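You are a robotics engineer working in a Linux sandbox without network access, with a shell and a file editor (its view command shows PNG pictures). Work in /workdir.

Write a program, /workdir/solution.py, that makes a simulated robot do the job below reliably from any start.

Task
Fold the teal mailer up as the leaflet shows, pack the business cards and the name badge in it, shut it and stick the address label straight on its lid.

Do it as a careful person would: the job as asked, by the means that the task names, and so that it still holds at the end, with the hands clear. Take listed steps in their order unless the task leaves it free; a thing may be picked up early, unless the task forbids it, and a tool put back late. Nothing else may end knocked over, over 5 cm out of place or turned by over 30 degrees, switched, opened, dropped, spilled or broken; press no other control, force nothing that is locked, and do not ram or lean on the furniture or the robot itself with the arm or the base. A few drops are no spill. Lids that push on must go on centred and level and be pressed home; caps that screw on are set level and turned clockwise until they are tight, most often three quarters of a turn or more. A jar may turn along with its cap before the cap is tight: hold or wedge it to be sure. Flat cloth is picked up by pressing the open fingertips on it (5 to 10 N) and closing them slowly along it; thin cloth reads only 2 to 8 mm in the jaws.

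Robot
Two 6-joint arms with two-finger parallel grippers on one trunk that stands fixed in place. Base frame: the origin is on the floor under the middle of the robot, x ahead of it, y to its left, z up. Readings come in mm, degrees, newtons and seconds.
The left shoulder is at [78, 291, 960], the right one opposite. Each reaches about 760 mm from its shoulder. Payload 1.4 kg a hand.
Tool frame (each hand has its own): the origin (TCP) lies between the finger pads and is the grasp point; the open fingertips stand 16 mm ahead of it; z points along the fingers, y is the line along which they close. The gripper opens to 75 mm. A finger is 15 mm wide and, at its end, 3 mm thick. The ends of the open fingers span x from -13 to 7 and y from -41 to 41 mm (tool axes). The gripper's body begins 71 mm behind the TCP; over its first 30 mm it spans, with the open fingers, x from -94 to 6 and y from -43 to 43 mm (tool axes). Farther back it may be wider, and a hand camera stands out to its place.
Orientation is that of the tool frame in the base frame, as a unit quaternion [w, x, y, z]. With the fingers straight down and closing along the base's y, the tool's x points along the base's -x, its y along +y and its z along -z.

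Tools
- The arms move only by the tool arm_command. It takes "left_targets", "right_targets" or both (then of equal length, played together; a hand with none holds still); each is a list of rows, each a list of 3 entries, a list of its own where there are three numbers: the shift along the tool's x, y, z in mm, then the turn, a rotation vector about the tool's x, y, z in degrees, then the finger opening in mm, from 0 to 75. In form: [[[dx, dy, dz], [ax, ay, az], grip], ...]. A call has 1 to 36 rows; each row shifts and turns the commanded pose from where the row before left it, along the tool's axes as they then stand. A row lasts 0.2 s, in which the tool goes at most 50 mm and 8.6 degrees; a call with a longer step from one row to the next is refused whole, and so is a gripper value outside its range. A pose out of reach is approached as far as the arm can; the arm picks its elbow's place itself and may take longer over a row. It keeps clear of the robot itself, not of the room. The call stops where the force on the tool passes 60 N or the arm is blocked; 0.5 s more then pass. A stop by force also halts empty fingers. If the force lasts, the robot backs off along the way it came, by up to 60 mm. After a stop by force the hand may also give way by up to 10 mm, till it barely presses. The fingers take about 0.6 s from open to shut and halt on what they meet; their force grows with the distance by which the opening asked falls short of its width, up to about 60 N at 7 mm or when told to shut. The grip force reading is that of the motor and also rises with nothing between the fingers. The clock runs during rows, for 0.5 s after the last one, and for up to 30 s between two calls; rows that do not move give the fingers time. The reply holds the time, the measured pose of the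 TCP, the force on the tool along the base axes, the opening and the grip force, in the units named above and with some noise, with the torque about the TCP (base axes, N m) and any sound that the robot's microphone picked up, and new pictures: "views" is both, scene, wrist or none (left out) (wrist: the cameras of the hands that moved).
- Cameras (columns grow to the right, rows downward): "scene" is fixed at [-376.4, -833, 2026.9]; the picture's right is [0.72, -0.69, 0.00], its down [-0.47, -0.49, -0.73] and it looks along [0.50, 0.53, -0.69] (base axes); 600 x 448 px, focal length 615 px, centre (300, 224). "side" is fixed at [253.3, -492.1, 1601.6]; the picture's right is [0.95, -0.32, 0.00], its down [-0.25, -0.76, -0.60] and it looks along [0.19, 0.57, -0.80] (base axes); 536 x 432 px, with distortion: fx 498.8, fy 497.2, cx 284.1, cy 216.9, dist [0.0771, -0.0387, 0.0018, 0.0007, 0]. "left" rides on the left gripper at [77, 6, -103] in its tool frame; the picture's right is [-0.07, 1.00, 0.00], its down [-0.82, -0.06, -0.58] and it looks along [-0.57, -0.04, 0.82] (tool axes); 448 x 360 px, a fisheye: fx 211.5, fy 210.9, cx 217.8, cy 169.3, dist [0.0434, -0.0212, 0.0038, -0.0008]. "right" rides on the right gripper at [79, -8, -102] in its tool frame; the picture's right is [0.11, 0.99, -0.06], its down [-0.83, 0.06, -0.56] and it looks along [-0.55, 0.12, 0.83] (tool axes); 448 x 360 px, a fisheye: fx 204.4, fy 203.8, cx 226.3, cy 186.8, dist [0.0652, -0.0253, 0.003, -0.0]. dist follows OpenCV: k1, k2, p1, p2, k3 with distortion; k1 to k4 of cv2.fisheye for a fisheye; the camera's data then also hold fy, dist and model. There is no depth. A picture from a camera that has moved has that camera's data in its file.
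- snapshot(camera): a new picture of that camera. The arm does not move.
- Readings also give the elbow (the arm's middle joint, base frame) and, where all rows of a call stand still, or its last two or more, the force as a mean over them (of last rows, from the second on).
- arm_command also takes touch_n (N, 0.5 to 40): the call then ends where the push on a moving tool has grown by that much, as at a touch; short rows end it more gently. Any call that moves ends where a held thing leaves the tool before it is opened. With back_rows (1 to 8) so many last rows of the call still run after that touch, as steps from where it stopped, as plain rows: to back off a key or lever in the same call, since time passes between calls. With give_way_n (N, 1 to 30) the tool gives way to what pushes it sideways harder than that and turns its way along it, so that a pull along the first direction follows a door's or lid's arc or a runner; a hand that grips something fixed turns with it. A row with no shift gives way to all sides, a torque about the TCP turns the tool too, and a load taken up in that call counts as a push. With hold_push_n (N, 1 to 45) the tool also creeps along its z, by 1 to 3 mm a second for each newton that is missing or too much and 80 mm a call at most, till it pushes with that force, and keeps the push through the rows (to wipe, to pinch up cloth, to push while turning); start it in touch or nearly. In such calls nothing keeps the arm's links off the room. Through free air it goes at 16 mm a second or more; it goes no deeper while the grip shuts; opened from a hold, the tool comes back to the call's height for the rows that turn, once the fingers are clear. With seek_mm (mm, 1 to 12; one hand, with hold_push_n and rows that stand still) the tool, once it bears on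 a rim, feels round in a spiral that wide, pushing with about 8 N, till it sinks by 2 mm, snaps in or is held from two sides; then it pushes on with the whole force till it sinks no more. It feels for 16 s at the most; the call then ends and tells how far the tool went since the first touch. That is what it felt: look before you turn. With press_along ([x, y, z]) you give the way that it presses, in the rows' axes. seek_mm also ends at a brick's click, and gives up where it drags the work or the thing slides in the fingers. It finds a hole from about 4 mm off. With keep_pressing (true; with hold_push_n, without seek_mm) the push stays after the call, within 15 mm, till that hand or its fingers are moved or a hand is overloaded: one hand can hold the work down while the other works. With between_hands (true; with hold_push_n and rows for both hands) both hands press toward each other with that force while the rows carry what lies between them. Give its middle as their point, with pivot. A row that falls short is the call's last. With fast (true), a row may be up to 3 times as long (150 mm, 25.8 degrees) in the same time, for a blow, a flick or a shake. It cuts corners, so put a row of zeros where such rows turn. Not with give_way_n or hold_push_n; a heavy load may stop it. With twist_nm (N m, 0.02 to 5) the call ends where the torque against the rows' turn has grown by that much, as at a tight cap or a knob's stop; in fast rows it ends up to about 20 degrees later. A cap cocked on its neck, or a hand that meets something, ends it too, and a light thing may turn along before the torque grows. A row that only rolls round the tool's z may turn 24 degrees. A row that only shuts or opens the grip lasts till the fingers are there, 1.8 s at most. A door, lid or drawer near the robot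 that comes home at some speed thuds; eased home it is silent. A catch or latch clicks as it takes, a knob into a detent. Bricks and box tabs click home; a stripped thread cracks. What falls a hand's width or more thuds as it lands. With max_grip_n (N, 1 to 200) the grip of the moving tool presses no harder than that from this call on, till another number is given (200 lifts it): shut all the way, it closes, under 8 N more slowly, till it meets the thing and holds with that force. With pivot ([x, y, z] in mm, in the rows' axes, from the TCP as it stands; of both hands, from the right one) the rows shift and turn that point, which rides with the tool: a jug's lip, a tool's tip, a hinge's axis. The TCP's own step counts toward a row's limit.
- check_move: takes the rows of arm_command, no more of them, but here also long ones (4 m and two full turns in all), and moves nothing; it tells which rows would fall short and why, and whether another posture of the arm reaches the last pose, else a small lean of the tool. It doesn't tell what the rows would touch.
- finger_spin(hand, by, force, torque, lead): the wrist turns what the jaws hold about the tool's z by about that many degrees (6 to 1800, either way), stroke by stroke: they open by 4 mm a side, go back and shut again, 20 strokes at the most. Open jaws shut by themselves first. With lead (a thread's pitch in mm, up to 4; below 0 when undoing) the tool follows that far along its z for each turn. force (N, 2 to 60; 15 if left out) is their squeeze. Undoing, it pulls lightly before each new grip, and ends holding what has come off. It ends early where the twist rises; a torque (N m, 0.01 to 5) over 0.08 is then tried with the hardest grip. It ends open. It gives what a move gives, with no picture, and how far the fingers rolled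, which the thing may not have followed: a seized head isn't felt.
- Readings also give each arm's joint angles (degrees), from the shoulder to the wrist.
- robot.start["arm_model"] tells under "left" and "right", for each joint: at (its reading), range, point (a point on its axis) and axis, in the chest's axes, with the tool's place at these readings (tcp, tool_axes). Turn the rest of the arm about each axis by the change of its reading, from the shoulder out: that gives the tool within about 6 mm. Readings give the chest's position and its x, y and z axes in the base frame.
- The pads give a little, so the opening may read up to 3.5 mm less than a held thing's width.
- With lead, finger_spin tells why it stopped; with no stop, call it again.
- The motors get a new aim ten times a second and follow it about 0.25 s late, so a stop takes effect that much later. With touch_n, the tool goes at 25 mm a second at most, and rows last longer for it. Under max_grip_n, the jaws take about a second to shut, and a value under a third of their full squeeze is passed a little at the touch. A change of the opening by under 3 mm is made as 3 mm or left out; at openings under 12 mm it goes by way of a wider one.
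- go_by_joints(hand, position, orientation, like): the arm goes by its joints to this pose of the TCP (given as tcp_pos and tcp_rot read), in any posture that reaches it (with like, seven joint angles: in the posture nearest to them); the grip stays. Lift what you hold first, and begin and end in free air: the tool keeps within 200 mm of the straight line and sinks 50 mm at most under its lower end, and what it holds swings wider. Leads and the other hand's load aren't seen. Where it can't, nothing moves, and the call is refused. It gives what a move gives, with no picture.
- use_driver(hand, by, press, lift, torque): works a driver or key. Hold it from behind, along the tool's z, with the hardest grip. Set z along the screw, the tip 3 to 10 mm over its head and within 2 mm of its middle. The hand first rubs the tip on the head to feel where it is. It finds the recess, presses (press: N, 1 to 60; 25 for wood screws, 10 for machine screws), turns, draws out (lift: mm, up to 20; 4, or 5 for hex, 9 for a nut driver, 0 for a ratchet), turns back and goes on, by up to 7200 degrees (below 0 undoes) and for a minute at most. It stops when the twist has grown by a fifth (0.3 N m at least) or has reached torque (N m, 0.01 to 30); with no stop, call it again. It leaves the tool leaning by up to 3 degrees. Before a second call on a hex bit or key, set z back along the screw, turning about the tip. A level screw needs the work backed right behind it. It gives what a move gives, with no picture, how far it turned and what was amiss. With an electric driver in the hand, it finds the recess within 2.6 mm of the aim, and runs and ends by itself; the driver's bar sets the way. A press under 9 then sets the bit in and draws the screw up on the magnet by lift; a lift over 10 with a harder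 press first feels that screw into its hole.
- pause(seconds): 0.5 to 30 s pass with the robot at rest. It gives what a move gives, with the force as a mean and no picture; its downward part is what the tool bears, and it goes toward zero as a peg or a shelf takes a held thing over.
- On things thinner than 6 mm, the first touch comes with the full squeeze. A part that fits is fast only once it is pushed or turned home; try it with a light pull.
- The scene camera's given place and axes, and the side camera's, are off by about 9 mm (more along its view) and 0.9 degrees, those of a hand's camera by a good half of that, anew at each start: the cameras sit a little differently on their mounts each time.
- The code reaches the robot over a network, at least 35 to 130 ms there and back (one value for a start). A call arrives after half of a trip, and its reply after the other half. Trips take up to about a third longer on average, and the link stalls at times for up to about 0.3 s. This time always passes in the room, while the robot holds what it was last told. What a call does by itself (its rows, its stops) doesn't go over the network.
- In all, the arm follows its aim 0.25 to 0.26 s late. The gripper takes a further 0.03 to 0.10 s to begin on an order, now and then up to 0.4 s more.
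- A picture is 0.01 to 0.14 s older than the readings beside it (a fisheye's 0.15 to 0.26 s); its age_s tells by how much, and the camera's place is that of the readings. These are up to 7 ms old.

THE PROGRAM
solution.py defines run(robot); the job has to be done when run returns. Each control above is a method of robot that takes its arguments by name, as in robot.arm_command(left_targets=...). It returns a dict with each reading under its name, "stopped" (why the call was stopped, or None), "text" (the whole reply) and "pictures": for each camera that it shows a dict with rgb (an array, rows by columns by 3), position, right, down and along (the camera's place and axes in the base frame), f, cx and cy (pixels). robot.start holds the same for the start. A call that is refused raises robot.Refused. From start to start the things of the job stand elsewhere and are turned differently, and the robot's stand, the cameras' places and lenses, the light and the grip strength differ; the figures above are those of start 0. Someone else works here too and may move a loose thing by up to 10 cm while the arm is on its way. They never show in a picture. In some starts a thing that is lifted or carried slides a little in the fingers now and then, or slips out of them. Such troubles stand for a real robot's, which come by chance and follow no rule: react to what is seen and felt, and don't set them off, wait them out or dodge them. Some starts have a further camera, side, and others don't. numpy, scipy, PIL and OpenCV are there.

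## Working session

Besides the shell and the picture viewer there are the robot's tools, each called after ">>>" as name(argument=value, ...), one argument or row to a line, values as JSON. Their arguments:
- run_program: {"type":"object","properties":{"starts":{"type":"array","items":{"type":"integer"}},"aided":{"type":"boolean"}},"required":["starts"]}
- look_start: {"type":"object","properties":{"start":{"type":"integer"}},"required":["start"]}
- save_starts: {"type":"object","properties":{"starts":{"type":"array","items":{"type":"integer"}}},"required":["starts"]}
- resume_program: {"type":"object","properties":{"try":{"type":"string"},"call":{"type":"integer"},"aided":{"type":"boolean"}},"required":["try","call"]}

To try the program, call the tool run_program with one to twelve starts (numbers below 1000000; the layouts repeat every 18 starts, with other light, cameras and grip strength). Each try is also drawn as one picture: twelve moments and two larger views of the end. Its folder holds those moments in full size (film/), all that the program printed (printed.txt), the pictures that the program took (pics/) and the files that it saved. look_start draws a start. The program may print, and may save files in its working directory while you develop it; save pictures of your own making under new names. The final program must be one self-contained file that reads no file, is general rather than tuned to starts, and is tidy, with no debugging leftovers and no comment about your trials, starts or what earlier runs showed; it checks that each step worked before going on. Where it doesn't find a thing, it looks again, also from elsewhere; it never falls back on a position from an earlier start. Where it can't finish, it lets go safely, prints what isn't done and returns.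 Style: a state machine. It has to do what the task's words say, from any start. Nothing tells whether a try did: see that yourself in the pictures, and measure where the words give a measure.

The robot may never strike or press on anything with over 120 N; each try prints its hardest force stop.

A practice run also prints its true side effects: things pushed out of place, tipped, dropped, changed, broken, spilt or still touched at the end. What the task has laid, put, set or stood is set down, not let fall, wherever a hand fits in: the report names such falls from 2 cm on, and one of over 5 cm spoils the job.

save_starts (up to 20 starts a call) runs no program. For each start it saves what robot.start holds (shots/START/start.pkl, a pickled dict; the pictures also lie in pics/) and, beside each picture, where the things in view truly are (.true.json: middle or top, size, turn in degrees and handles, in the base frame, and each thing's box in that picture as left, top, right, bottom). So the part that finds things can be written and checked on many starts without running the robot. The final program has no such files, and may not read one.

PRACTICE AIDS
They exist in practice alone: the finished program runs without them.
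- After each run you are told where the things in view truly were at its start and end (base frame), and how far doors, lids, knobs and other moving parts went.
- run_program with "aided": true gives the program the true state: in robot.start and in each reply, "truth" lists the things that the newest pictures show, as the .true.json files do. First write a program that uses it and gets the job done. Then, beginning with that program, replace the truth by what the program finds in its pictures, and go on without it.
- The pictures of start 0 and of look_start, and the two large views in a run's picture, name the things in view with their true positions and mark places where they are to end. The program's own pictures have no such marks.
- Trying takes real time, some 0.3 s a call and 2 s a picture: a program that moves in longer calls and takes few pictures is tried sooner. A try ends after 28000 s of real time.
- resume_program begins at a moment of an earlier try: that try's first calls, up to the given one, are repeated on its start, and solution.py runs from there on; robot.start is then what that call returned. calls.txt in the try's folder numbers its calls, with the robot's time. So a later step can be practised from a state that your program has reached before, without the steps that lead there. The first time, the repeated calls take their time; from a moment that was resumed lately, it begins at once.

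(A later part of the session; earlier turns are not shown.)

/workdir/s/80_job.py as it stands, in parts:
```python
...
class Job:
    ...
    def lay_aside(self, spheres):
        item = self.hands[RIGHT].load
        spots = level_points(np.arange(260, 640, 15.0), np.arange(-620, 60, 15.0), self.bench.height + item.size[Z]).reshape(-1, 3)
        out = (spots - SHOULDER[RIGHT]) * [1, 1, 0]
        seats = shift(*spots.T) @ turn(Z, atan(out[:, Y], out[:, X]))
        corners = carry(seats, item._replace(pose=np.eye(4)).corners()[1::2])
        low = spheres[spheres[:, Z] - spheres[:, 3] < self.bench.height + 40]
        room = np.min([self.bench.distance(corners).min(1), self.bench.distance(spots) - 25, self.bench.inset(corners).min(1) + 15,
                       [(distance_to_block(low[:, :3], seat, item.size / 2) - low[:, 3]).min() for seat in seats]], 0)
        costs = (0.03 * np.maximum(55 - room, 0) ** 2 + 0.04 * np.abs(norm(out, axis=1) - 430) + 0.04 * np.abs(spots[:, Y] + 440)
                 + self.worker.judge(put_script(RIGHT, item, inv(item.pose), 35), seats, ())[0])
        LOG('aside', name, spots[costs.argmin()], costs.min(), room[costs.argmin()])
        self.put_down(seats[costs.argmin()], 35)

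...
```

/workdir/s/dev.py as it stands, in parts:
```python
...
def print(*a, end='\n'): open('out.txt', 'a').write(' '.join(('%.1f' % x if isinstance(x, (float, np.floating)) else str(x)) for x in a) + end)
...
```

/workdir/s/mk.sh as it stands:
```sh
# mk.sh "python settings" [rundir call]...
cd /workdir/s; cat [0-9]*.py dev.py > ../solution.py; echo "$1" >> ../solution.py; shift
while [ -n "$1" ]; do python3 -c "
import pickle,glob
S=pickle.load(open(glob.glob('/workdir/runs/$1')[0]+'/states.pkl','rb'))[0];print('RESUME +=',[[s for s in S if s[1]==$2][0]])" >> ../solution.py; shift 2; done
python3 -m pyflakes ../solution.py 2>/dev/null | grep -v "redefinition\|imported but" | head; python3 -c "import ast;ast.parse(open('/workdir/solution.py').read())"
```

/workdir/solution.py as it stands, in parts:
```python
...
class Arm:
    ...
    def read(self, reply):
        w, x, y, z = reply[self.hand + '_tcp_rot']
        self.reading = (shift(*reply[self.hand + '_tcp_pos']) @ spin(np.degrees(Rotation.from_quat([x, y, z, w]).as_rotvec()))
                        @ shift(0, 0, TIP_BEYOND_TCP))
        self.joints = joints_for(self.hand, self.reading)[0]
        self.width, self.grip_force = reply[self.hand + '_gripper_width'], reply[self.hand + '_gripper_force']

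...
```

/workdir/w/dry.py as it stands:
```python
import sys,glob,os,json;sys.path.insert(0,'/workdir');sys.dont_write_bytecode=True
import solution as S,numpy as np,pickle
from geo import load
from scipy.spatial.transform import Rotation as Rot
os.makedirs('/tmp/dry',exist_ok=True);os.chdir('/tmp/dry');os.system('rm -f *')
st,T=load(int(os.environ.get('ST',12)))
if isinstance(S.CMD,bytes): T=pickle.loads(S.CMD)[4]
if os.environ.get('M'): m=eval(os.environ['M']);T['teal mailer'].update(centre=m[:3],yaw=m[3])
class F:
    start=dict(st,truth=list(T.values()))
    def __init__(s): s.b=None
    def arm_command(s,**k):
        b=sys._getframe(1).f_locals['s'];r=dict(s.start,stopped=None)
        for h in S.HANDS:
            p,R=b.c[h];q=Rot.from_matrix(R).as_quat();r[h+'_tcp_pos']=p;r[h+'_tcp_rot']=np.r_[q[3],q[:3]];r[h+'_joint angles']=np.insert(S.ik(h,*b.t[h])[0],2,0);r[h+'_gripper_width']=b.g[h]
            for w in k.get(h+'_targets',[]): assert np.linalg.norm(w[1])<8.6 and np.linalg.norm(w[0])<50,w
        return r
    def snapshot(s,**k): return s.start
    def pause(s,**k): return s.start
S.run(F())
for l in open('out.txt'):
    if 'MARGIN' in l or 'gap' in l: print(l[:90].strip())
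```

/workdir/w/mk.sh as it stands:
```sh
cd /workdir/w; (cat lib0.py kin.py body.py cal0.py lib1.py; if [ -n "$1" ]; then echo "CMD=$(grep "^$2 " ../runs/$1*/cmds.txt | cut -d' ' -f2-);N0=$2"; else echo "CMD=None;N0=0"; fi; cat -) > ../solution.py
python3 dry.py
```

```bash
cd /workdir/s && sed -i "s/LOG('aside', name,/LOG('aside', item.name,/" 80_job.py && cat > und.py <<'EOF'
import symtable,builtins,sys
src=open(sys.argv[1] if len(sys.argv)>1 else '/workdir/solution.py').read()
top=symtable.symtable(src,'s','exec')
G={s.get_name() for s in top.get_symbols() if s.is_assigned() or s.is_imported() or s.is_namespace()}|set(dir(builtins))
def walk(t):
    for s in t.get_symbols():
        if s.is_referenced() and (s.is_global() or t is top) and s.get_name() not in G: print('UNDEFINED',s.get_name(),'in',t.get_name(),t.get_lineno())
    for c in t.get_children(): walk(c)
walk(top)
EOF
sed -i 's#^python3 -m pyflakes.*#python3 und.py#' mk.sh && sh mk.sh "PATIENCE=8" && cat dev.py && python3 dry.py 86 16 144 2>&1 | tail -8 | cut -c1-250
```

```text
UNDEFINED JOB in note 2352
UNDEFINED TAP in load_job 2377
UNDEFINED TAP in save 2383
UNDEFINED TAP in _ 2388
UNDEFINED TAP in _ 2393
UNDEFINED TAP in _ 2395
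UNDEFINED TAP in _ 2399
UNDEFINED JOB in _ 2399
UNDEFINED JOB in _ 2411
UNDEFINED TAP in _ 2411
UNDEFINED TAP in genexpr 2423
UNDEFINED TAP in run 2428
UNDEFINED JOB in run 2428


# ---- DEV
import pickle, time, traceback, zlib, base64, io, builtins
np.set_printoptions(precision=1, suppress=True, linewidth=200)
def print(*a, end='\n'): open('out.txt', 'a').write(' '.join(('%.1f' % x if isinstance(x, (float, np.floating)) else str(x)) for x in a) + end)
def LOG(*a): print('   ', *[{k[0]: int(v) for k, v in x.items()} if isinstance(x, dict) else x for x in a])
SHORT = lambda n: ''.join(w[0] for w in n.split()) if ' ' in n else n[:2].replace('li', 'LID')
TN = {'front': 'front wall', 'back': 'back wall', 'lid': 'lid', 'flap': 'tuck flap'}
for _s in HANDS: TN.update({f'{_s} {a}': f'{_s} {b}' for a, b in (('front ear',) * 2, ('back ear',) * 2, ('wing', 'lid wing'), ('outer', 'outer wall'), ('top', 'wall top'), ('inner', 'inner wall'))})
TN = {k: 'teal mailer ' + v for k, v in TN.items()}; TN['floor'] = 'teal mailer'
TC = {'floor': (0, 0), 'lid': (0, 166.7), 'flap': (0, 246.5), 'back': (0, 83.9), 'front': (0, -83.9)}
for _s in HANDS: TC.update({f'{_s} {n}': (SIDE[_s] * x, y) for n, (x, y) in {'wing': (114.2, 168.2), 'back ear': (122.6, 82.4), 'front ear': (122.6, -82.4), 'outer': (129.8, 0), 'top': (161.2, 0), 'inner': (192, 0)}.items()})
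def true_mailer(T, fresh, old=None):
    ang = np.array([T[TN[n]].get('now', 0) if TN[n] in fresh or (old is None and TN[n] in T) else (0 if old is None else old[n]) for n in PANEL], float)
    m = Mailer(np.eye(4), ang); N = [n for n in PANEL if TN[n] in fresh and all(TN[PANELS[k].name] in fresh for k in hangs_on(PANEL[n]))]
    f = T['teal mailer']
    for n in PANEL:
        kids = [k for k in PANEL if k != n and MOVED_BY[PANEL[k], PANEL[n]] and TN[k] in fresh]
        if kids and TN[n] not in fresh and 'teal mailer' in fresh:
            p = m.moved(shift(*f['centre']) @ turn(Z, f['yaw']))
            ang[PANEL[n]] = min(range(0, 120, 2), key=lambda a: sum(norm(place(p.folded({n: a}).frames[PANEL[k]] @ shift(*TC[k], 0)) - T[TN[k]]['centre']) for k in kids))
    if len(N) < 4: return Mailer(shift(*f['centre']) @ turn(Z, f['yaw']), ang)
    A = np.array([place(m.frames[PANEL[n]] @ shift(*TC[n], 0)) for n in N]); B = np.array([T[TN[n]]['centre'] for n in N])
    R = turn(Z, np.degrees(np.angle((((B - B.mean(0))[:, :2] @ [1, 1j]) * ((A - A.mean(0))[:, :2] @ [1, 1j]).conj()).sum())))
    return Mailer(shift(*B.mean(0)) @ R @ shift(*-A.mean(0)), ang)
def brief(m, g=None): return '%d,%d,%d/%.0f ' % (*place(m.pose).round(), yaw_of(m.pose)) + ' '.join('%s=%.0f' % (SHORT(n), m[n]) for n in PANEL if (abs(m[n]) > 2.5 if g is None else abs(m[n] - g.get(n, 0)) > 3.5 and not g.update({n: m[n]})))
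class Tap:
    def __init__(s, r): s.r = r; s.start = r.start; s.Refused = r.Refused; s.n = 0; s.t = 0; s.log = []; s.T = {}; s.age = {}; s.states = []; s.tracks = []; s.note('start', {}, r.start)
    def note(s, name, k, r):
        for t in r.get('truth', []):
            o = s.T.get(t['name'])
            if o and 'mailer' not in t['name'] and 'slat' not in t['name'] and t['name'] not in JOB.packed and JOB.hands[RIGHT].load is None and norm(np.subtract(o['centre'], t['centre'])[:2]) > 8: print('   ~#%d' % s.n, t['name'], np.int32(t['centre']), int(t.get('yaw', 0)), t.get('tilt'))
            s.T[t['name']] = t; s.age[t['name']] = s.n
        s.t = r['time_s'] if 'time_s' in r else s.t
        j = globals().get('JOB')
        s.log.append((s.n, name, k, {a: ({c: {u: v for u, v in p.items() if u != 'rgb'} for c, p in b.items()} if a == 'pictures' else b) for a, b in r.items() if a != 'text'},
                      j and {h: (j.hands[h].command, j.hands[h].wanted, j.hands[h].aim.pose, j.hands[h].aim.force, j.hands[h].errors) for h in HANDS}))
        ex = [f'{a}: {r[a]}'.split('; the comm')[0].replace('stopped: stopped in', 'stop')[:110] for a in r if (a not in s.start or a == 'stopped') and not a.startswith(('stopped ', 'stops ')) and r[a] is not None and not any(w in a for w in ('allow', 'mean', 'truth', 'taken'))]
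        if ex: print('   !#%d' % s.n, *ex)
    def fresh(s, n): return {k for k, a in s.age.items() if a >= n}
    def __getattr__(s, name):
        def call(**k):
            if name == 'arm_command' and globals().get('FILM'): k['views'] = 'scene'
            r = getattr(s.r, name)(**k); s.n += 1; s.note(name, k, r); return r
        return call
class _P(pickle.Pickler):
    def persistent_id(s, o):
        if isinstance(o, Tap): return 'TAP'
        if isinstance(o, type) and globals().get(o.__name__) is o and o.__name__ != 'Counter': return o.__name__
class _U(pickle.Unpickler):
    def persistent_load(s, n): return globals()[n]
def dump_job(j):
    d = j.bench.distances; j.bench.distances = None; f = io.BytesIO(); _P(f).dump(j); j.bench.distances = d; return zlib.compress(f.getvalue())
def load_job(b):
    j = _U(io.BytesIO(zlib.decompress(b))).load(); j.bench.set_clutter(j.bench.clutter)
    f = Job(type('R', (), {'start': dict(TAP.start, pictures={h: dict(rgb=np.random.rand(30, 30, 3), f=1, fy=1, cx=1, cy=1, dist=[0], position=[0, 0, 0], along=[0, 0, 1], right=[1, 0, 0]) for h in HANDS})}))
    for get in (lambda j: j, lambda j: j.bench, lambda j: j.hands, lambda j: j.eyes, lambda j: j.worker, lambda j: j.hands[LEFT], lambda j: j.hands[RIGHT]):
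        for k, v in vars(get(f)).items(): vars(get(j)).setdefault(k, v)
    return j
def save(): pickle.dump(TAP.log, open('log.pkl', 'wb')); pickle.dump((TAP.states, TAP.tracks), open('states.pkl', 'wb'))
def hook(cls, name):
    def deco(f): old = getattr(cls, name); setattr(cls, name, lambda s, *a, **k: f(old, s, *a, **k))
    return deco
@hook(Job, 'advance')
def _(old, s):
    TAP.states.append((TAP.t, TAP.n, s.state, dump_job(s))); print('#%d t%.0f' % (TAP.n, TAP.t), s.state)
    if s.state == STOP or len(TAP.states) > LIMIT: raise SystemExit
    old(s)
@hook(Hands, 'look')
def _(old, s, hand): v = old(s, hand); v.n = TAP.n; return v
@hook(Eyes, 'survey')
def _(old, s):
    old(s); s.G = s.bench.mailer.pose @ inv(true_mailer(TAP.T, TAP.fresh(0)).pose) if TAP.T else None
    LOG('M', brief(s.bench.mailer), 'edge', place(s.bench.corner), yaw_of(s.bench.corner))
@hook(Eyes, 'track')
def _(old, s, views, unsure):
    g = s.bench.mailer; t = None
    if TAP.T and s.G is not None: t = true_mailer(TAP.T, TAP.fresh(min(v.n for v in views)), g); t = t.moved(s.G @ t.pose); LOG('T', brief(t, SHOWN))
    TAP.tracks.append(([v.n for v in views], list(unsure), (g.pose, g.angles), t and (t.pose, t.angles), JOB.state))
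    if USE_TRUTH: return 0, t.moved(shift(0, 0, s.bench.height + 1.1 - t.pose[2, 3]) @ t.pose)
    e, m = old(s, views, unsure)
    if t is None: LOG('M', brief(m, SHOWN), *['?%.2f' % e] * int(e > 0.04))
    else:
        d = np.r_[place(m.pose - t.pose)[:2], wrap(yaw_of(m.pose) - yaw_of(t.pose))]; bad = ['%s=%d' % (SHORT(n), m[n]) for n in PANEL if abs(m[n] - t[n]) > (5 if n in unsure or n in ('front', 'back', 'lid') else 16) and 'top' not in n and 'inner' not in n]
        if bad or norm(d[:2]) > 3.5 or abs(d[2]) > 1.2 or e > 0.04: LOG('M', d, '?%.2f' % e, *bad)
    return e, m
@hook(Worker, 'play')
def _(old, s, script, frame, leans=None):
    on = VERBOSE and (VERBOSE == 1 or JOB.state in VERBOSE)
    if on and CHUNK and (not CHUNK_IF or eval(CHUNK_IF)): script = [st._replace(ways=st.ways[k:k + CHUNK], routed=st.routed and k == 0, **({} if k + CHUNK >= len(st.ways) else dict(width=None, rest=0, folds={}))) for st in script for k in range(0, len(st.ways), CHUNK)]
    for st in script:
        try: old(s, [st._replace(rest=0)], frame, leans)
        finally:
            a = s.hands[st.hand]; o = ''
            if on:
                n = TAP.n + 1
                for c in CAMS: TAP.snapshot(camera={'own': st.hand, 'other': OTHER[st.hand]}.get(c, c))
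                if TAP.T:
                    f = TAP.T['teal mailer']
                    o = 'M%d,%d/%d/%d ' % (*carry(inv(s.bench.mailer.pose) @ JOB.eyes.G, [f['centre']])[0, :2].round(), round(wrap(f['yaw'] + yaw_of(JOB.eyes.G) - yaw_of(s.bench.mailer.pose))), f['tilt']) + ' '.join('%s=%.0f' % (SHORT(k), TAP.T[TN[k]]['now']) for k in PANEL if k != 'floor' and TN[k] in TAP.fresh(n) and abs(TAP.T[TN[k]]['now'] - s.bench.mailer[k]) > 3)
                print('     .%d' % TAP.n, st.hand[0], 'e%d,%d,%d' % tuple((place(a.pose - a.aim.pose) @ frame[:3, :3]).round()), 'w%.1f' % a.width, o)
        if st.rest: s.hands.wait(st.rest)
SHOWN = {}; CHUNK = 0; CHUNK_IF = ''; CAMS = ('scene',)
RESUME = []; PATCH = ''; STOP = None; LIMIT = 999; USE_TRUTH = False; VERBOSE = 0
def run(robot):
    global TAP, JOB
    TAP = Tap(robot); t0 = time.time()
    try:
        if RESUME:
            TAP.t, TAP.n, _, b = min(RESUME, key=lambda r: abs(r[0] - robot.start['time_s'])); JOB = load_job(b); JOB.visits.clear(); exec(PATCH, globals())
        else: JOB = Job(TAP)
        JOB.run()
    except SystemExit: pass
    except Exception: print('\n'.join(l for l in traceback.format_exc(-3).split('\n') if '^^' not in l and '~~' not in l))
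    print('#%d t%.0f real %.0f cpu %.0f' % (TAP.n, TAP.t, time.time() - t0, time.process_time()))
    save()
lay_out_blank lay_out_blank lay_out_blank fold_front fold_front fold_back fold_back fold_back fold_ears fold_ears fold_ears fold_sides fold_sides fold_sides pack pack pack pack pack fold_wings fold_wings fold_wings fold_flap fold_flap shut shut take_
```

```bash
cd /workdir/s && cat 70_moves.py 72_handling.py 74_worker.py
```

```text
# ------------------------------------------------------------------- moves in the mailer's frame

Step = namedtuple('Step', 'hand ways routed width rest folds firm', defaults=(False, None, 0, {}, False))
Step.__doc__ = """Part of a script. routed: the first waypoint is reached on a planned way. width: the
opening that has to be read after it. rest: seconds to wait then. folds: the creases' new angles.
firm: the hand pushes on till it has really reached the last waypoint."""
ONE_WALL, DOUBLE_WALL = (0.4, 5.0), (3.0, 16.0)
SPRING = 0.6            # the part of a bend that stays in a crease
FIRST_PEAK = 118        # as far as a wrist can twist the front wall
SET_TIME = 12           # how long a crease is held overbent


def tip(x, y, z, along, camera=(0, -1, 0)):
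    """A fingertip pose, by its place, the way the fingers point and the side the camera is on."""
    return shift(x, y, z) @ facing(along, camera)


def down(newtons):
    return 0, 0, -newtons


def leaning(hand, x, y, z, lean):
    """A pose with the jaws closing along y and the hand leaning out to its own side."""
    return tip(x, y, z, (-SIDE[hand] * lean, 0, -1), (SIDE[hand], 0, 0))


def hold_down(hand, x, y, opening, force=(0, 0, -11)):
    """Steps that press the card to the bench, and that leave it."""
    high, low, on = (leaning(hand, SIDE[hand] * x, y, z, 0.8) for z in (70, 9, 1))
    return ([Step(hand, [Way(high, opening), Way(low, opening, speed=20), Way(on, opening), Way(on, opening, force)], True)],
            [Step(hand, [Way(on, opening), Way(high, opening, speed=20)])])


def pinch(hand, pose, opening=34, distance=60):
    return [Step(hand, [Way(pose @ shift(0, 0, -distance), opening), Way(pose, opening)] + [Way(pose)] * 4, True, ONE_WALL)]


def unpinch(hand, pose, opening=26, distance=60):
    return [Step(hand, [Way(pose)] + [Way(pose, opening)] * 3 + [Way(pose @ shift(0, 0, -distance), opening, speed=18)])]


def on_front_wall(hand, angle):
    return shift(0, -HALF_DEPTH, 0) @ turn(X, 90 - angle) @ leaning(hand, SIDE[hand] * 52, 0, 32, 0.75)


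def carry_script(hand, mailer, move):
    """Takes the mailer by its front wall and sets it down so much farther on."""
    hold, raised = on_front_wall(hand, mailer['front']), shift(0, 0, 5)
    return pinch(hand, hold) + [Step(hand, [Way(raised @ hold), Way(raised @ move @ hold)], width=ONE_WALL)] + unpinch(hand, move @ hold)


def first_fold_script(hand, mailer, tilt):
    """One open finger's flat lifts the jutting edge of the front wall; then the jaws shut on it and twist it on."""
    def at(angle, opening=0.0, push=0.0, out=0.0, above=0.0):
        edge = place(shift(SIDE[hand] * 36, -HALF_DEPTH - out, above) @ turn(X, -angle) @ shift(0, -WALL, 0))
        depth = np.interp(angle, (62, 78), (min(WIDE_OPEN * sin(tilt) - 4, 25), 24))
        slope = np.interp(angle + 2 * above, (0, 78, 180), (tilt, 12, -90))
        return Way(shift(*edge) @ turn(X, slope) @ leaning(hand, 0, opening / 2, -depth, 0.35), opening, (0, push, 0), 12 if out else 6)

    hold, leave = hold_down(OTHER[hand], 0, 40, 52, (0, -2.5, -22))
    start, rest = np.clip(mailer['front'], 0, 60), 66
    lift = [at(a, np.interp(a, (20, 78), (WIDE_OPEN, 20)), np.interp(a, (12, 45, 78), (6, 3.5, 2.3))) for a in np.linspace(start, 78, 8)]
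    return (hold + [Step(hand, [at(start, lift[0].grip, 0, 7, above) for above in (42, 20, 0)] + lift[:1] + lift
                         + [at(78, 10, 2)] * 2 + [at(78)] * 3, True, ONE_WALL)]
            + leave + [Step(OTHER[hand], [Way(leaning(OTHER[hand], -SIDE[hand] * 120, 0, 110, 0.8), 44, speed=24)]),
                       Step(hand, [at(angle) for angle in np.linspace(78, FIRST_PEAK, 5)], width=ONE_WALL, rest=SET_TIME),
                       Step(hand, [at(angle) for angle in np.linspace(FIRST_PEAK, 78, 4)], folds={'front': rest})] + unpinch(hand, at(78).pose))


def front_script(hand, mailer, peak):
    """A fingertip bends the front wall over, while the other hand holds the blank in line with it."""
    def at(angle, above=0.0):
        wall = shift(SIDE[hand] * 26, -HALF_DEPTH, above) @ turn(X, -angle)
        return Way(tip(*place(wall @ shift(0, -42, -4)), (-SIDE[hand] * 0.55, 0.3, -1), (SIDE[hand], 0, 0)), 0,
                   np.interp(angle, (75, 118, 150), (0, 2.6, 3.2)) * wall[:3, 2], 10)

    hold, leave = hold_down(OTHER[hand], 0, 75, 60, (0, -1.5, -22))
    start = mailer['front'] - 28
    return hold + [Step(hand, [at(start, 55)] + [at(a) for a in np.linspace(start, peak, 10)], True, rest=SET_TIME, firm=True),
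                   Step(hand, [at(a) for a in np.linspace(peak, 58, 6)] + [at(58, 50)], folds={'front': SPRING * peak})] + leave


def under_flap(hand, angle, x=60, above=0.0, radius=188):
    s, ahead = SIDE[hand], np.interp(angle, (60, 90), (0.45, 0.1))
    return tip(s * x, HALF_DEPTH + radius * cos(angle) + 8 * sin(min(angle, 90)), radius * sin(angle) - 20 * max(cos(angle), 0) + above,
               (-s * 0.7, ahead, -np.interp(angle, (8, 20, 28, 52), (0.6, 0.15, 0.25, 0.6))), (-s * ahead, -0.7, 0))


def lift_lid_script(hand, mailer):
    """The other hand tips the blank up by its front wall, so that this one gets under the flap and raises the lid."""
    other, s = OTHER[hand], SIDE[hand]
    wall = on_front_wall(other, mailer['front'])
    tipped = shift(-s * 220, 0, 3) @ turn(Y, -s * 8.5) @ shift(s * 220, 0, 0) @ wall
    return (pinch(other, wall)
            + [Step(hand, [Way(under_flap(hand, 8, 122, 70)), Way(under_flap(hand, 8, 122, -3))], True),
               Step(other, [Way(tipped, speed=9)], width=ONE_WALL),
               Step(hand, [Way(under_flap(hand, 8, 60, -3)), Way(under_flap(hand, 12, 54), speed=9)]),
               Step(other, [Way(wall, speed=9), Way(wall, force=down(10))]),
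               Step(hand, [Way(under_flap(hand, a, 54), speed=16) for a in (20, 28, 40, 52, 70, 90, 110)], rest=SET_TIME / 2),
               Step(hand, [Way(under_flap(hand, a), speed=20) for a in (85, 60, 38)] + [Way(under_flap(hand, 38, 135))], folds={'back': 46})]
            + unpinch(other, wall))


def back_script(hand, mailer, peak=None):
    """A fingertip tips the lid forward; with a peak it then slides down to the back wall and bends that over."""
    def at(angle, radius=188, push=0.0, x=60):
        return Way(under_flap(hand, angle, x, 0, radius), 0, (0, -min(push, 0.8), -push), 20 - 2 * push)

    hold, leave = hold_down(OTHER[hand], 192, 0, 60, down(14))
    start = mailer['back'] + 0.7 * mailer['lid'] - 12
    tipping = [at(start, x=135)] + [at(a) for a in np.linspace(start, 104, 7)]
    away = [at(80), at(65), at(65, x=135)]
    if peak is None:
        return hold + [Step(hand, tipping + away, True, folds={'back': 88})] + leave
    bending = [at(120, 188, 0.4), at(136, 188, 0.6), at(137, 125, 1.2), at(141, 88, 2.4), at(peak, 76, 4)]
    return hold + [Step(hand, tipping + bending, True, rest=SET_TIME, firm=True),
                   Step(hand, [at(138, 85, 1.2), at(120, 110, 0.4), at(100, 150)] + away, folds={'back': SPRING * peak, 'lid': 5, 'front': 74})] + leave


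def ear_steps(hand, end, start, peak):
    """A fingertip sweeps an ear round its crease, low down where the card is stiffest."""
    s, k = SIDE[hand], {'front': -1, 'back': 1}[end]

    def at(angle, out=0.0, above=0.0):
        if end == 'front':
            along = -s * 0.8, np.interp(angle, (60, 132), (0.75, 0.35)), -1
        else:
            along = -s * np.interp(angle, (100, 130), (0.9, 0.45)), np.interp(angle, (30, 62, 100, 130), (0.1, 0.6, 0.8, 1.1)), -1
        radius = np.interp(angle, (100, 132), (38, 42))
        return Way(tip(s * (98.4 + radius * cos(angle) + out), k * (HALF_DEPTH - radius * sin(angle)), 12 + above, along), speed=10)

    first = start - 36
    return [Step(hand, [at(first, 60, 22), at(first, 35)] + [at(a) for a in np.linspace(first, peak, 8)], True, rest=SET_TIME),
            Step(hand, [at(a) for a in np.linspace(peak, 55, 4)] + [at(55, 60, 22)], folds={f'{hand} {end} ear': 90})]


def ears_script(hand, mailer, peaks):
    other = OTHER[hand]
    wall, upright = on_front_wall(other, mailer['front']), on_front_wall(other, 88)
    steps = pinch(other, wall) + [Step(other, [Way(upright, force=down(5))])]
    for end, peak in peaks.items():
        steps += ear_steps(hand, end, mailer[f'{hand} {end} ear'], peak)
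    return steps + unpinch(other, wall)


def astride_side(hand, x, z, lean):
    """A pose with the jaws closing across a side wall, leaning out by so many degrees."""
    return tip(SIDE[hand] * x, 0, z, (-SIDE[hand] * sin(lean), 0.4, -cos(lean)))


def side_script(hand, mailer):
    """Gets under a side panel, stands it up and rolls its inner half down over the ears."""
    other, s = OTHER[hand], SIDE[hand]
    wall, upright = on_front_wall(other, mailer['front']), on_front_wall(other, 89)

    def under(angle, out=0.0):
        return Way(astride_side(hand, 103 + out + radius * cos(angle), radius * sin(angle), np.interp(angle, (40, 75), (63, 50))))

    def fork(lean, opening, z):
        return [Way(astride_side(hand, 102 - opening / 2 * cos(lean), z + opening / 2 * sin(lean), lean), opening, speed=8)] * 3

    steps, start, radius = pinch(other, wall), 40, 95
    if mailer[f'{hand} outer'] < 35:
        edge, roll = (HALF_WIDTH, 19) if mailer[f'{other} outer'] > 45 else (220, 13)
        rolled = shift(-s * edge, 0, 0) @ turn(Y, -s * roll) @ shift(s * edge, 0, 0)
        steps += [Step(hand, [Way(astride_side(hand, 246, 64, 63))], True),
                  Step(other, [Way(upright), Way(rolled @ on_front_wall(other, 76), speed=7)], width=ONE_WALL),
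                  Step(hand, [under(start)])]
    else:
        start, radius = max(mailer[f'{hand} outer'] - 28, 20), 44
        steps += [Step(hand, [under(start, 45), under(start)], True)]
    return steps + [
        Step(other, [Way(upright, speed=6), Way(upright, force=down(9))], width=ONE_WALL),
        Step(hand, [under(a) for a in np.linspace(start, 90, 5)] + fork(50, 50, 45) + fork(25, 50, 45) + fork(5, 48, 40)
             + fork(0, 38, 28) + fork(0, 25, 29), folds={f'{hand} outer': 90, f'{hand} top': 87, f'{hand} inner': 93})
    ] + unpinch(other, upright) + [Step(other, [Way(leaning(other, -s * 170, -60, 120, 0.75), 26, speed=24)])]


def squeeze_step(hand, opening):
    pose = astride_side(hand, 98, 29, 2)
    return Step(hand, [Way(pose, opening, speed=8)] * 3 + [Way(pose)] * 5, width=DOUBLE_WALL)


def lever_steps(hand):
    """The jaws lean on the doubled side wall more and more, which shears its tabs into their slots."""
    return [Step(hand, [Way(astride_side(hand, 98 + 1.1 * lean, 29, -lean), 0, down(min(0.55 * lean, 15)), 8)])
            for lean in (13, 20, 26, 31, 35, 39, 43, 47)]


def leave_side(hand, opening):
    return [Step(hand, [Way(astride_side(hand, 98, 34, 0), opening), Way(shift(0, -22, 0) @ astride_side(hand, 98, 90, 0), opening, speed=18)])]


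def on_lid(hand, x, beyond, lean, lid=-3.0, twist=0.0):
    """A pinch on the raised lid, so far beyond the flap's crease."""
    crease = shift(SIDE[hand] * x, HALF_DEPTH + 1, WALL) @ turn(X, lid) @ shift(0, 0, LID_DEPTH)
    return crease @ turn(X, twist) @ leaning(hand, 0, 0, beyond, lean)


def wing_script(hand, mailer, peak):
    """One hand steadies the lid while the other's fingertip sweeps a wing round."""
    other, s = OTHER[hand], SIDE[hand]
    lid = mailer['back'] + mailer['lid'] - 90

    def at(angle, radius=36.0):
        heading = 17 + 0.4 * max(0, angle - 40)
        return Way(tip(s * (LID_HALF_WIDTH + radius * cos(angle)), 61 - radius * sin(angle), 120,
                       (-s * cos(heading), sin(heading), -0.4)), speed=10)

    first = mailer[f'{hand} wing'] - 45
    clear, hold = on_lid(other, 120, 36, 1.2, lid), on_lid(other, 55, -14, 1.2, lid)
    return [Step(other, [Way(clear, 45), Way(hold, 45)] + [Way(hold)] * 4 + [Way(on_lid(other, 55, -14, 1.2), force=down(3))], True, ONE_WALL),
            Step(hand, [Way(shift(s * 55, 0, 0) @ at(first, 42).pose), at(first, 42)] + [at(a) for a in np.linspace(first + 20, peak, 9)],
                 True, rest=SET_TIME),
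            Step(hand, [at(150), at(120, 42), at(85, 50), at(60, 90)], folds={f'{hand} wing': 97}),
            Step(other, [Way(hold)] + [Way(hold, 45)] * 3 + [Way(clear, 45, speed=18)])]


def flap_script(hand, mailer, peak):
    """One hand pinches the tuck flap and twists it forward, while the other holds the box."""
    def at(twist, lid=mailer['back'] + mailer['lid'] - 90):
        return on_lid(hand, 20, 18, 1.0, lid, twist)

    other, start, rest = OTHER[hand], mailer['flap'], SPRING * peak
    wall = on_front_wall(other, 90)
    bend = [Way(at(twist, np.interp(twist, (0, 60, 110), (-3, -14, -24))), 0, (0, 0.6, -2), 8) for twist in np.linspace(start, peak, 5)]
    return (pinch(other, wall) + [Step(other, [Way(wall, force=down(9))])] + pinch(hand, at(start), 45, 85)
            + [Step(hand, bend, width=ONE_WALL, rest=SET_TIME, folds={'flap': rest, 'lid': 0})]
            + unpinch(hand, at(rest, 0), 20, 75) + unpinch(other, wall))


def shut_script(hand, mailer):
    """One finger behind the lid and one on the flap steer both down, while the other hand backs the box."""
    hinge = shift(-SIDE[hand] * 20, HALF_DEPTH, WALL)

    def by_flap(lid, flap, radius, tilt, opening, above=0.0):
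        near = place(hinge @ turn(X, lid) @ shift(0, 0, LID_DEPTH) @ turn(X, flap) @ shift(0, 2, radius))
        force = np.interp(lid - start, (5, 30), (0, 1)) * np.array([0, 0.9, -1.8])
        return Way(shift(*near + above * UP) @ turn(X, tilt) @ leaning(hand, 0, opening / 2, 0, 0.3), opening, force, 7)

    def on_top(push, above=0.0):
        return Way(leaning(hand, place(hinge)[X], -36, WALL + above, 0.3), 62, down(push), 7 + above / 6)

    def behind(x, gap, z, push=0.0):
        return Way(tip(-s * x, HALF_DEPTH + 7 + gap, z, (s * 0.9, -0.1, -1)), 0, down(push))

    other, s, start = OTHER[hand], SIDE[hand], mailer['back'] + mailer['lid'] - 90
    stages = [(2, 112, 38, 5, 42), (20, 115, 38, 15, 38), (45, 115, 38, 25, 39), (58, 115, 38, 30, 41),
              (70, 114, 33, 26, 44), (76, 110, 24, 15, 48), (83, 102, 11, 6, 53)][np.searchsorted((12, 35), start):]
    approach = [by_flap(start, mailer['flap'], 38, stages[0][3], 46 + start / 2, above) for above in (35, 0)]
    return [Step(other, [behind(150, 30, 50), behind(35, 14, 10), behind(35, 2, 6), behind(35, 2, 0), behind(35, 2, 0, 6)], True),
            Step(hand, approach + [by_flap(*stage) for stage in stages[:1] * 2 + stages], True),
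            Step(hand, [on_top(3), on_top(8)], rest=SET_TIME),
            Step(hand, [on_top(0), on_top(0, 70)], folds={'lid': 88, 'flap': 92}),
            Step(other, [behind(35, 2, 0), behind(35, 14, 12), behind(150, 30, 50)])]


def press_steps(hand, x, y, push, z=WALL + 2):
    high, on = (leaning(hand, x, y, z + above, 0.6) for above in (40, 0))
    return [Step(hand, [Way(high), Way(on), Way(on, force=down(push)), Way(on), Way(high, speed=20)], True)]


# ----------------------------------------------------------------------- moves in a thing's frame

def on_item(item, half_turn, tilt):
    """A grip across an item's width, with the hand leaning back along its length."""
    return turn(Z, half_turn) @ shift(2, 0, 3 + 7 * abs(sin(tilt)) - item.size[Z]) @ turn(Y, 180 - tilt)


def pick_script(hand, item, hold):
    width = item.size[Y]
    wide, near = min(width + 22, WIDE_OPEN), width + 5
    return [Step(hand, [Way(shift(0, 0, 45) @ hold, wide)], True),
            Step(hand, [Way(hold, wide, speed=10)] * 2 + [Way(hold, near)] * 2),
            Step(hand, [Way(hold)] * 6, width=(width - 6, width + 5)),
            Step(hand, [Way(shift(0, 0, 45) @ hold)], width=(10, WIDE_OPEN))]


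def put_script(hand, item, hold, depth, seat=np.eye(4)):
    """Brings an item in along its length, so much above its seat, and sets it down."""
    def at(x, z, back=0.0):
        return seat @ shift(x, 0, z) @ hold @ shift(0, 0, -back)

    loose = min(item.size[Y] + 14, WIDE_OPEN)
    return [Step(hand, [Way(at(-24, depth + 8))], True, (10, WIDE_OPEN)),
            Step(hand, [Way(at(-3, depth), speed=8), Way(at(-3, depth / 2), speed=8), Way(at(0, 2.5), speed=8), Way(at(0, 2.5))]),
            Step(hand, [Way(at(0, 2.5), loose)] * 4 + [Way(at(0, depth - 15, 25), loose)])]


def seat_in_mailer(item):
    """Where an item's top belongs: against the back wall, clear of where the wings and the flap come down."""
    return shift({CARDS: 34, BADGE: -38}[item.name], HALF_DEPTH - item.size[X] / 2, item.size[Z] + CARD / 2) @ turn(Z, 90)


def rake_script(hand, item, heading, tilt, roll):
    """The shut fingers bear on an item's far edge and draw it nearer."""
    far = min(item.size[X] / max(abs(cos(heading)), 0.01), item.size[Y] / max(abs(sin(heading)), 0.01)) / 2 + 8

    def at(x, z, tilt):
        return turn(Z, heading) @ shift(far + x, 0, z) @ turn(Y, 180 - tilt) @ turn(Z, roll)

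    after = max(tilt - 15, 15)
    return [Step(hand, [Way(at(-10, 35, tilt))], True),
            Step(hand, [Way(at(0, 5, tilt)), Way(at(0, -7, tilt), force=down(1.5)), Way(at(-105, -8, after), force=down(1.5), speed=9),
                        Way(at(-100, -6, after)), Way(at(-100, 40, after))])]


def on_label(x, z, swing, pitch, side, back=0.0):
    """Jaws round the label's free end; with a swing they come from aside and take a corner."""
    corner = -16 * np.clip(swing / 30, -1, 1)
    return shift(x, corner, z) @ turn(Z, swing) @ tip(-back, 0, 0, (cos(pitch), 0, -sin(pitch)), (0, side, 0))


def peel_script(hand, swing, pitch, side):
    def at(x, z, back=0.0, pitch=pitch):
        return on_label(x, z, swing, pitch, side, back)

    return [Step(hand, [Way(at(-27, 14, 38), 26)], True),
            Step(hand, [Way(at(-27, 2, 24), 24), Way(at(-27, 0), 24, speed=8), Way(at(-27, 0), 24)]),
            Step(hand, [Way(at(-27, 0), 12)] + [Way(at(-27, 0))] * 4
                 + [Way(at(-25, 10), speed=5), Way(at(-21, 25), speed=5), Way(at(-17, 45), speed=5), Way(at(-20, 85), speed=8)])]


def lay_script(hand, swing, side):
    """Rolls the label down from its far end; the other hand pins it while the jaws draw off."""
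    def at(x, z, pitch, back=0.0):
        return on_label(x, z, swing, pitch, side, back)

    return ([Step(hand, [Way(at(-19, 75, 30))], True)],
            [Step(hand, [Way(at(-19, 50, 30), speed=8)] + [Way(at(*stage), speed=5) for stage in ((-19, 36, 30), (-24, 20, 25), (-28, 6, 22))])],
            [Step(hand, [Way(at(-28, 9, 22), 12)] * 4 + [Way(at(-28, 9, 22, 30), 12, speed=5), Way(at(-28, 35, 22, 70), 12)])])


# ------------------------------------------------------------------------------ playing scripts

LEANS = np.array([0, -6, 6, -12, 12, -18, 18, -24, 24.0])      # about the line on which the jaws close
NO_LEAN = LEANS[:1]
TIP_SPHERES = np.r_[0:4, 10:14]


def key_ways(script, hand):
    """Poses and openings that stand for all of a hand's waypoints."""
    ways = [way for step in script if step.hand == hand for way in step.ways]
    marks = np.array([(way.pose[:3] * [70, 70, 70, 1]).ravel() for way in ways])
    chosen = [0]
    while (gaps := norm(marks[:, None] - marks[chosen], axis=-1).min(1)).max() > 22:
        chosen.append(gaps.argmax())
    return np.array([ways[k].pose for k in chosen]), np.array([ways[k].grip for k in chosen])


class Worker:
    """Judges where a script can be played, and plays it."""

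    def __init__(self, hands):
        self.hands, self.bench = hands, hands.bench

    def strains(self, hand, poses, grips, ignoring, frames=None, blocks=()):
        """For each pose: 0 if it is well in reach and clear of everything, else the more the worse."""
        joints, margin = joints_for(hand, poses)
        centres, radii = body_spheres(hand, joints, grips)
        gaps = (self.bench.distance(centres, ignoring) - radii).min(-1)
        above = np.delete(self.bench.above_top(centres) - radii, TIP_SPHERES, -1).min(-1)
        for block in blocks:
            hand_gaps = distance_to_block(carry(inv(frames), centres), *block) - radii
            gaps = np.minimum(gaps, 10 + hand_gaps[..., 2 * len(FINGER_SPHERES):].min(-1) / 3)
        return 4 * np.maximum(6 - margin, 0) + 3 * np.maximum(12 - gaps, 0) + 3 * np.maximum(2 - above, 0)

    def judge(self, script, frames, ignoring, leans=NO_LEAN, blocks=()):
        """For each frame, the strain of a script played there, and each hand's best lean."""
        total, best, frames = 0, {}, frames[..., None, :, :]
        for hand in {step.hand for step in script}:
            poses, grips = key_ways(script, hand)
            strains = np.array([self.strains(hand, frames @ poses @ turn(Y, lean), grips, ignoring, frames, blocks).max(-1)
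                                + 0.3 * abs(lean) for lean in leans])
            total, best[hand] = total + strains.min(0), leans[strains.argmin(0)]
        return total, best

    def judge_at_mailer(self, script, sites, leans=LEANS):
        """Judges a script in the mailer's frame; a lid that it leaves standing is in the wrists' way."""
        bent = [PANEL[name] for step in script for name in step.folds]
        standing = MOVED_BY[:, PANEL['lid']] & ~MOVED_BY[:, bent].any(1)
        blocks = list(itertools.compress(self.bench.mailer.moved(np.eye(4)).blocks(), standing))
        return self.judge(script, sites, (MAILER,) + ITEMS, leans, blocks)

    def sweeps(self, script, frame, leans):
        """For each hand, the spheres (x, y, z, radius) that cover its arm's way through a script."""
        spheres = {}
        for hand, lean in leans.items():
            poses, grips = key_ways(script, hand)
            centres, radii = body_spheres(hand, joints_for(hand, frame @ poses @ turn(Y, lean))[0], grips)
            spheres[hand] = np.c_[centres.reshape(-1, 3), np.tile(radii, len(poses))]
        return spheres

    def withdraw(self, hand):
        """Lets go of the mailer, if the hand is at it, and draws the fingers out the way they point."""
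        arm = self.hands[hand]
        arm.squeeze = FULL_SQUEEZE
        if self.bench.clearance(*arm.spheres(arm.joints, arm.width)) > 20:
            return
        here, opening = arm.pose, min(arm.width + 22, WIDE_OPEN) if arm.width > arm.aim.grip + 0.3 else arm.width
        poses = shift(*(60 * unit(UP * np.c_[[0.3, 0.8, 2, 6]] - here[:3, 2])).T) @ here
        strains = self.strains(hand, poses, opening, (MAILER,) + ITEMS)
        self.hands.follow(hand, [Way(here, arm.aim.grip)] + [Way(here, opening)] * 3 + [Way(poses[strains.argmin()], opening)])

    def play(self, script, frame, leans=None):
        for step in script:
            lean = turn(Y, leans[step.hand] if leans else 0)
            ways = [way._replace(pose=frame @ way.pose @ lean, force=frame[:3, :3] @ way.force) for way in step.ways]
            if step.routed:
                self.hands.go(step.hand, ways[0].pose, ways[0].grip)
                self.hands.settle(step.hand)
                ways = ways[1:]
            self.hands.follow(step.hand, ways)
            if step.firm:
                self.hands.press_on(step.hand)
            if step.width and not step.width[0] < self.hands[step.hand].width < step.width[1]:
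                raise Setback(f'the {step.hand} hand does not hold what it should')
            if step.rest:
                self.hands.wait(step.rest)
            self.bench.mailer = self.bench.mailer.folded(step.folds)
```

```bash
cd /workdir/s && sed -i "s/|set(dir(builtins))/|set(dir(builtins))|{'JOB','TAP'}/" und.py && sh mk.sh "PATIENCE=8"
```

```text
(no output)
```

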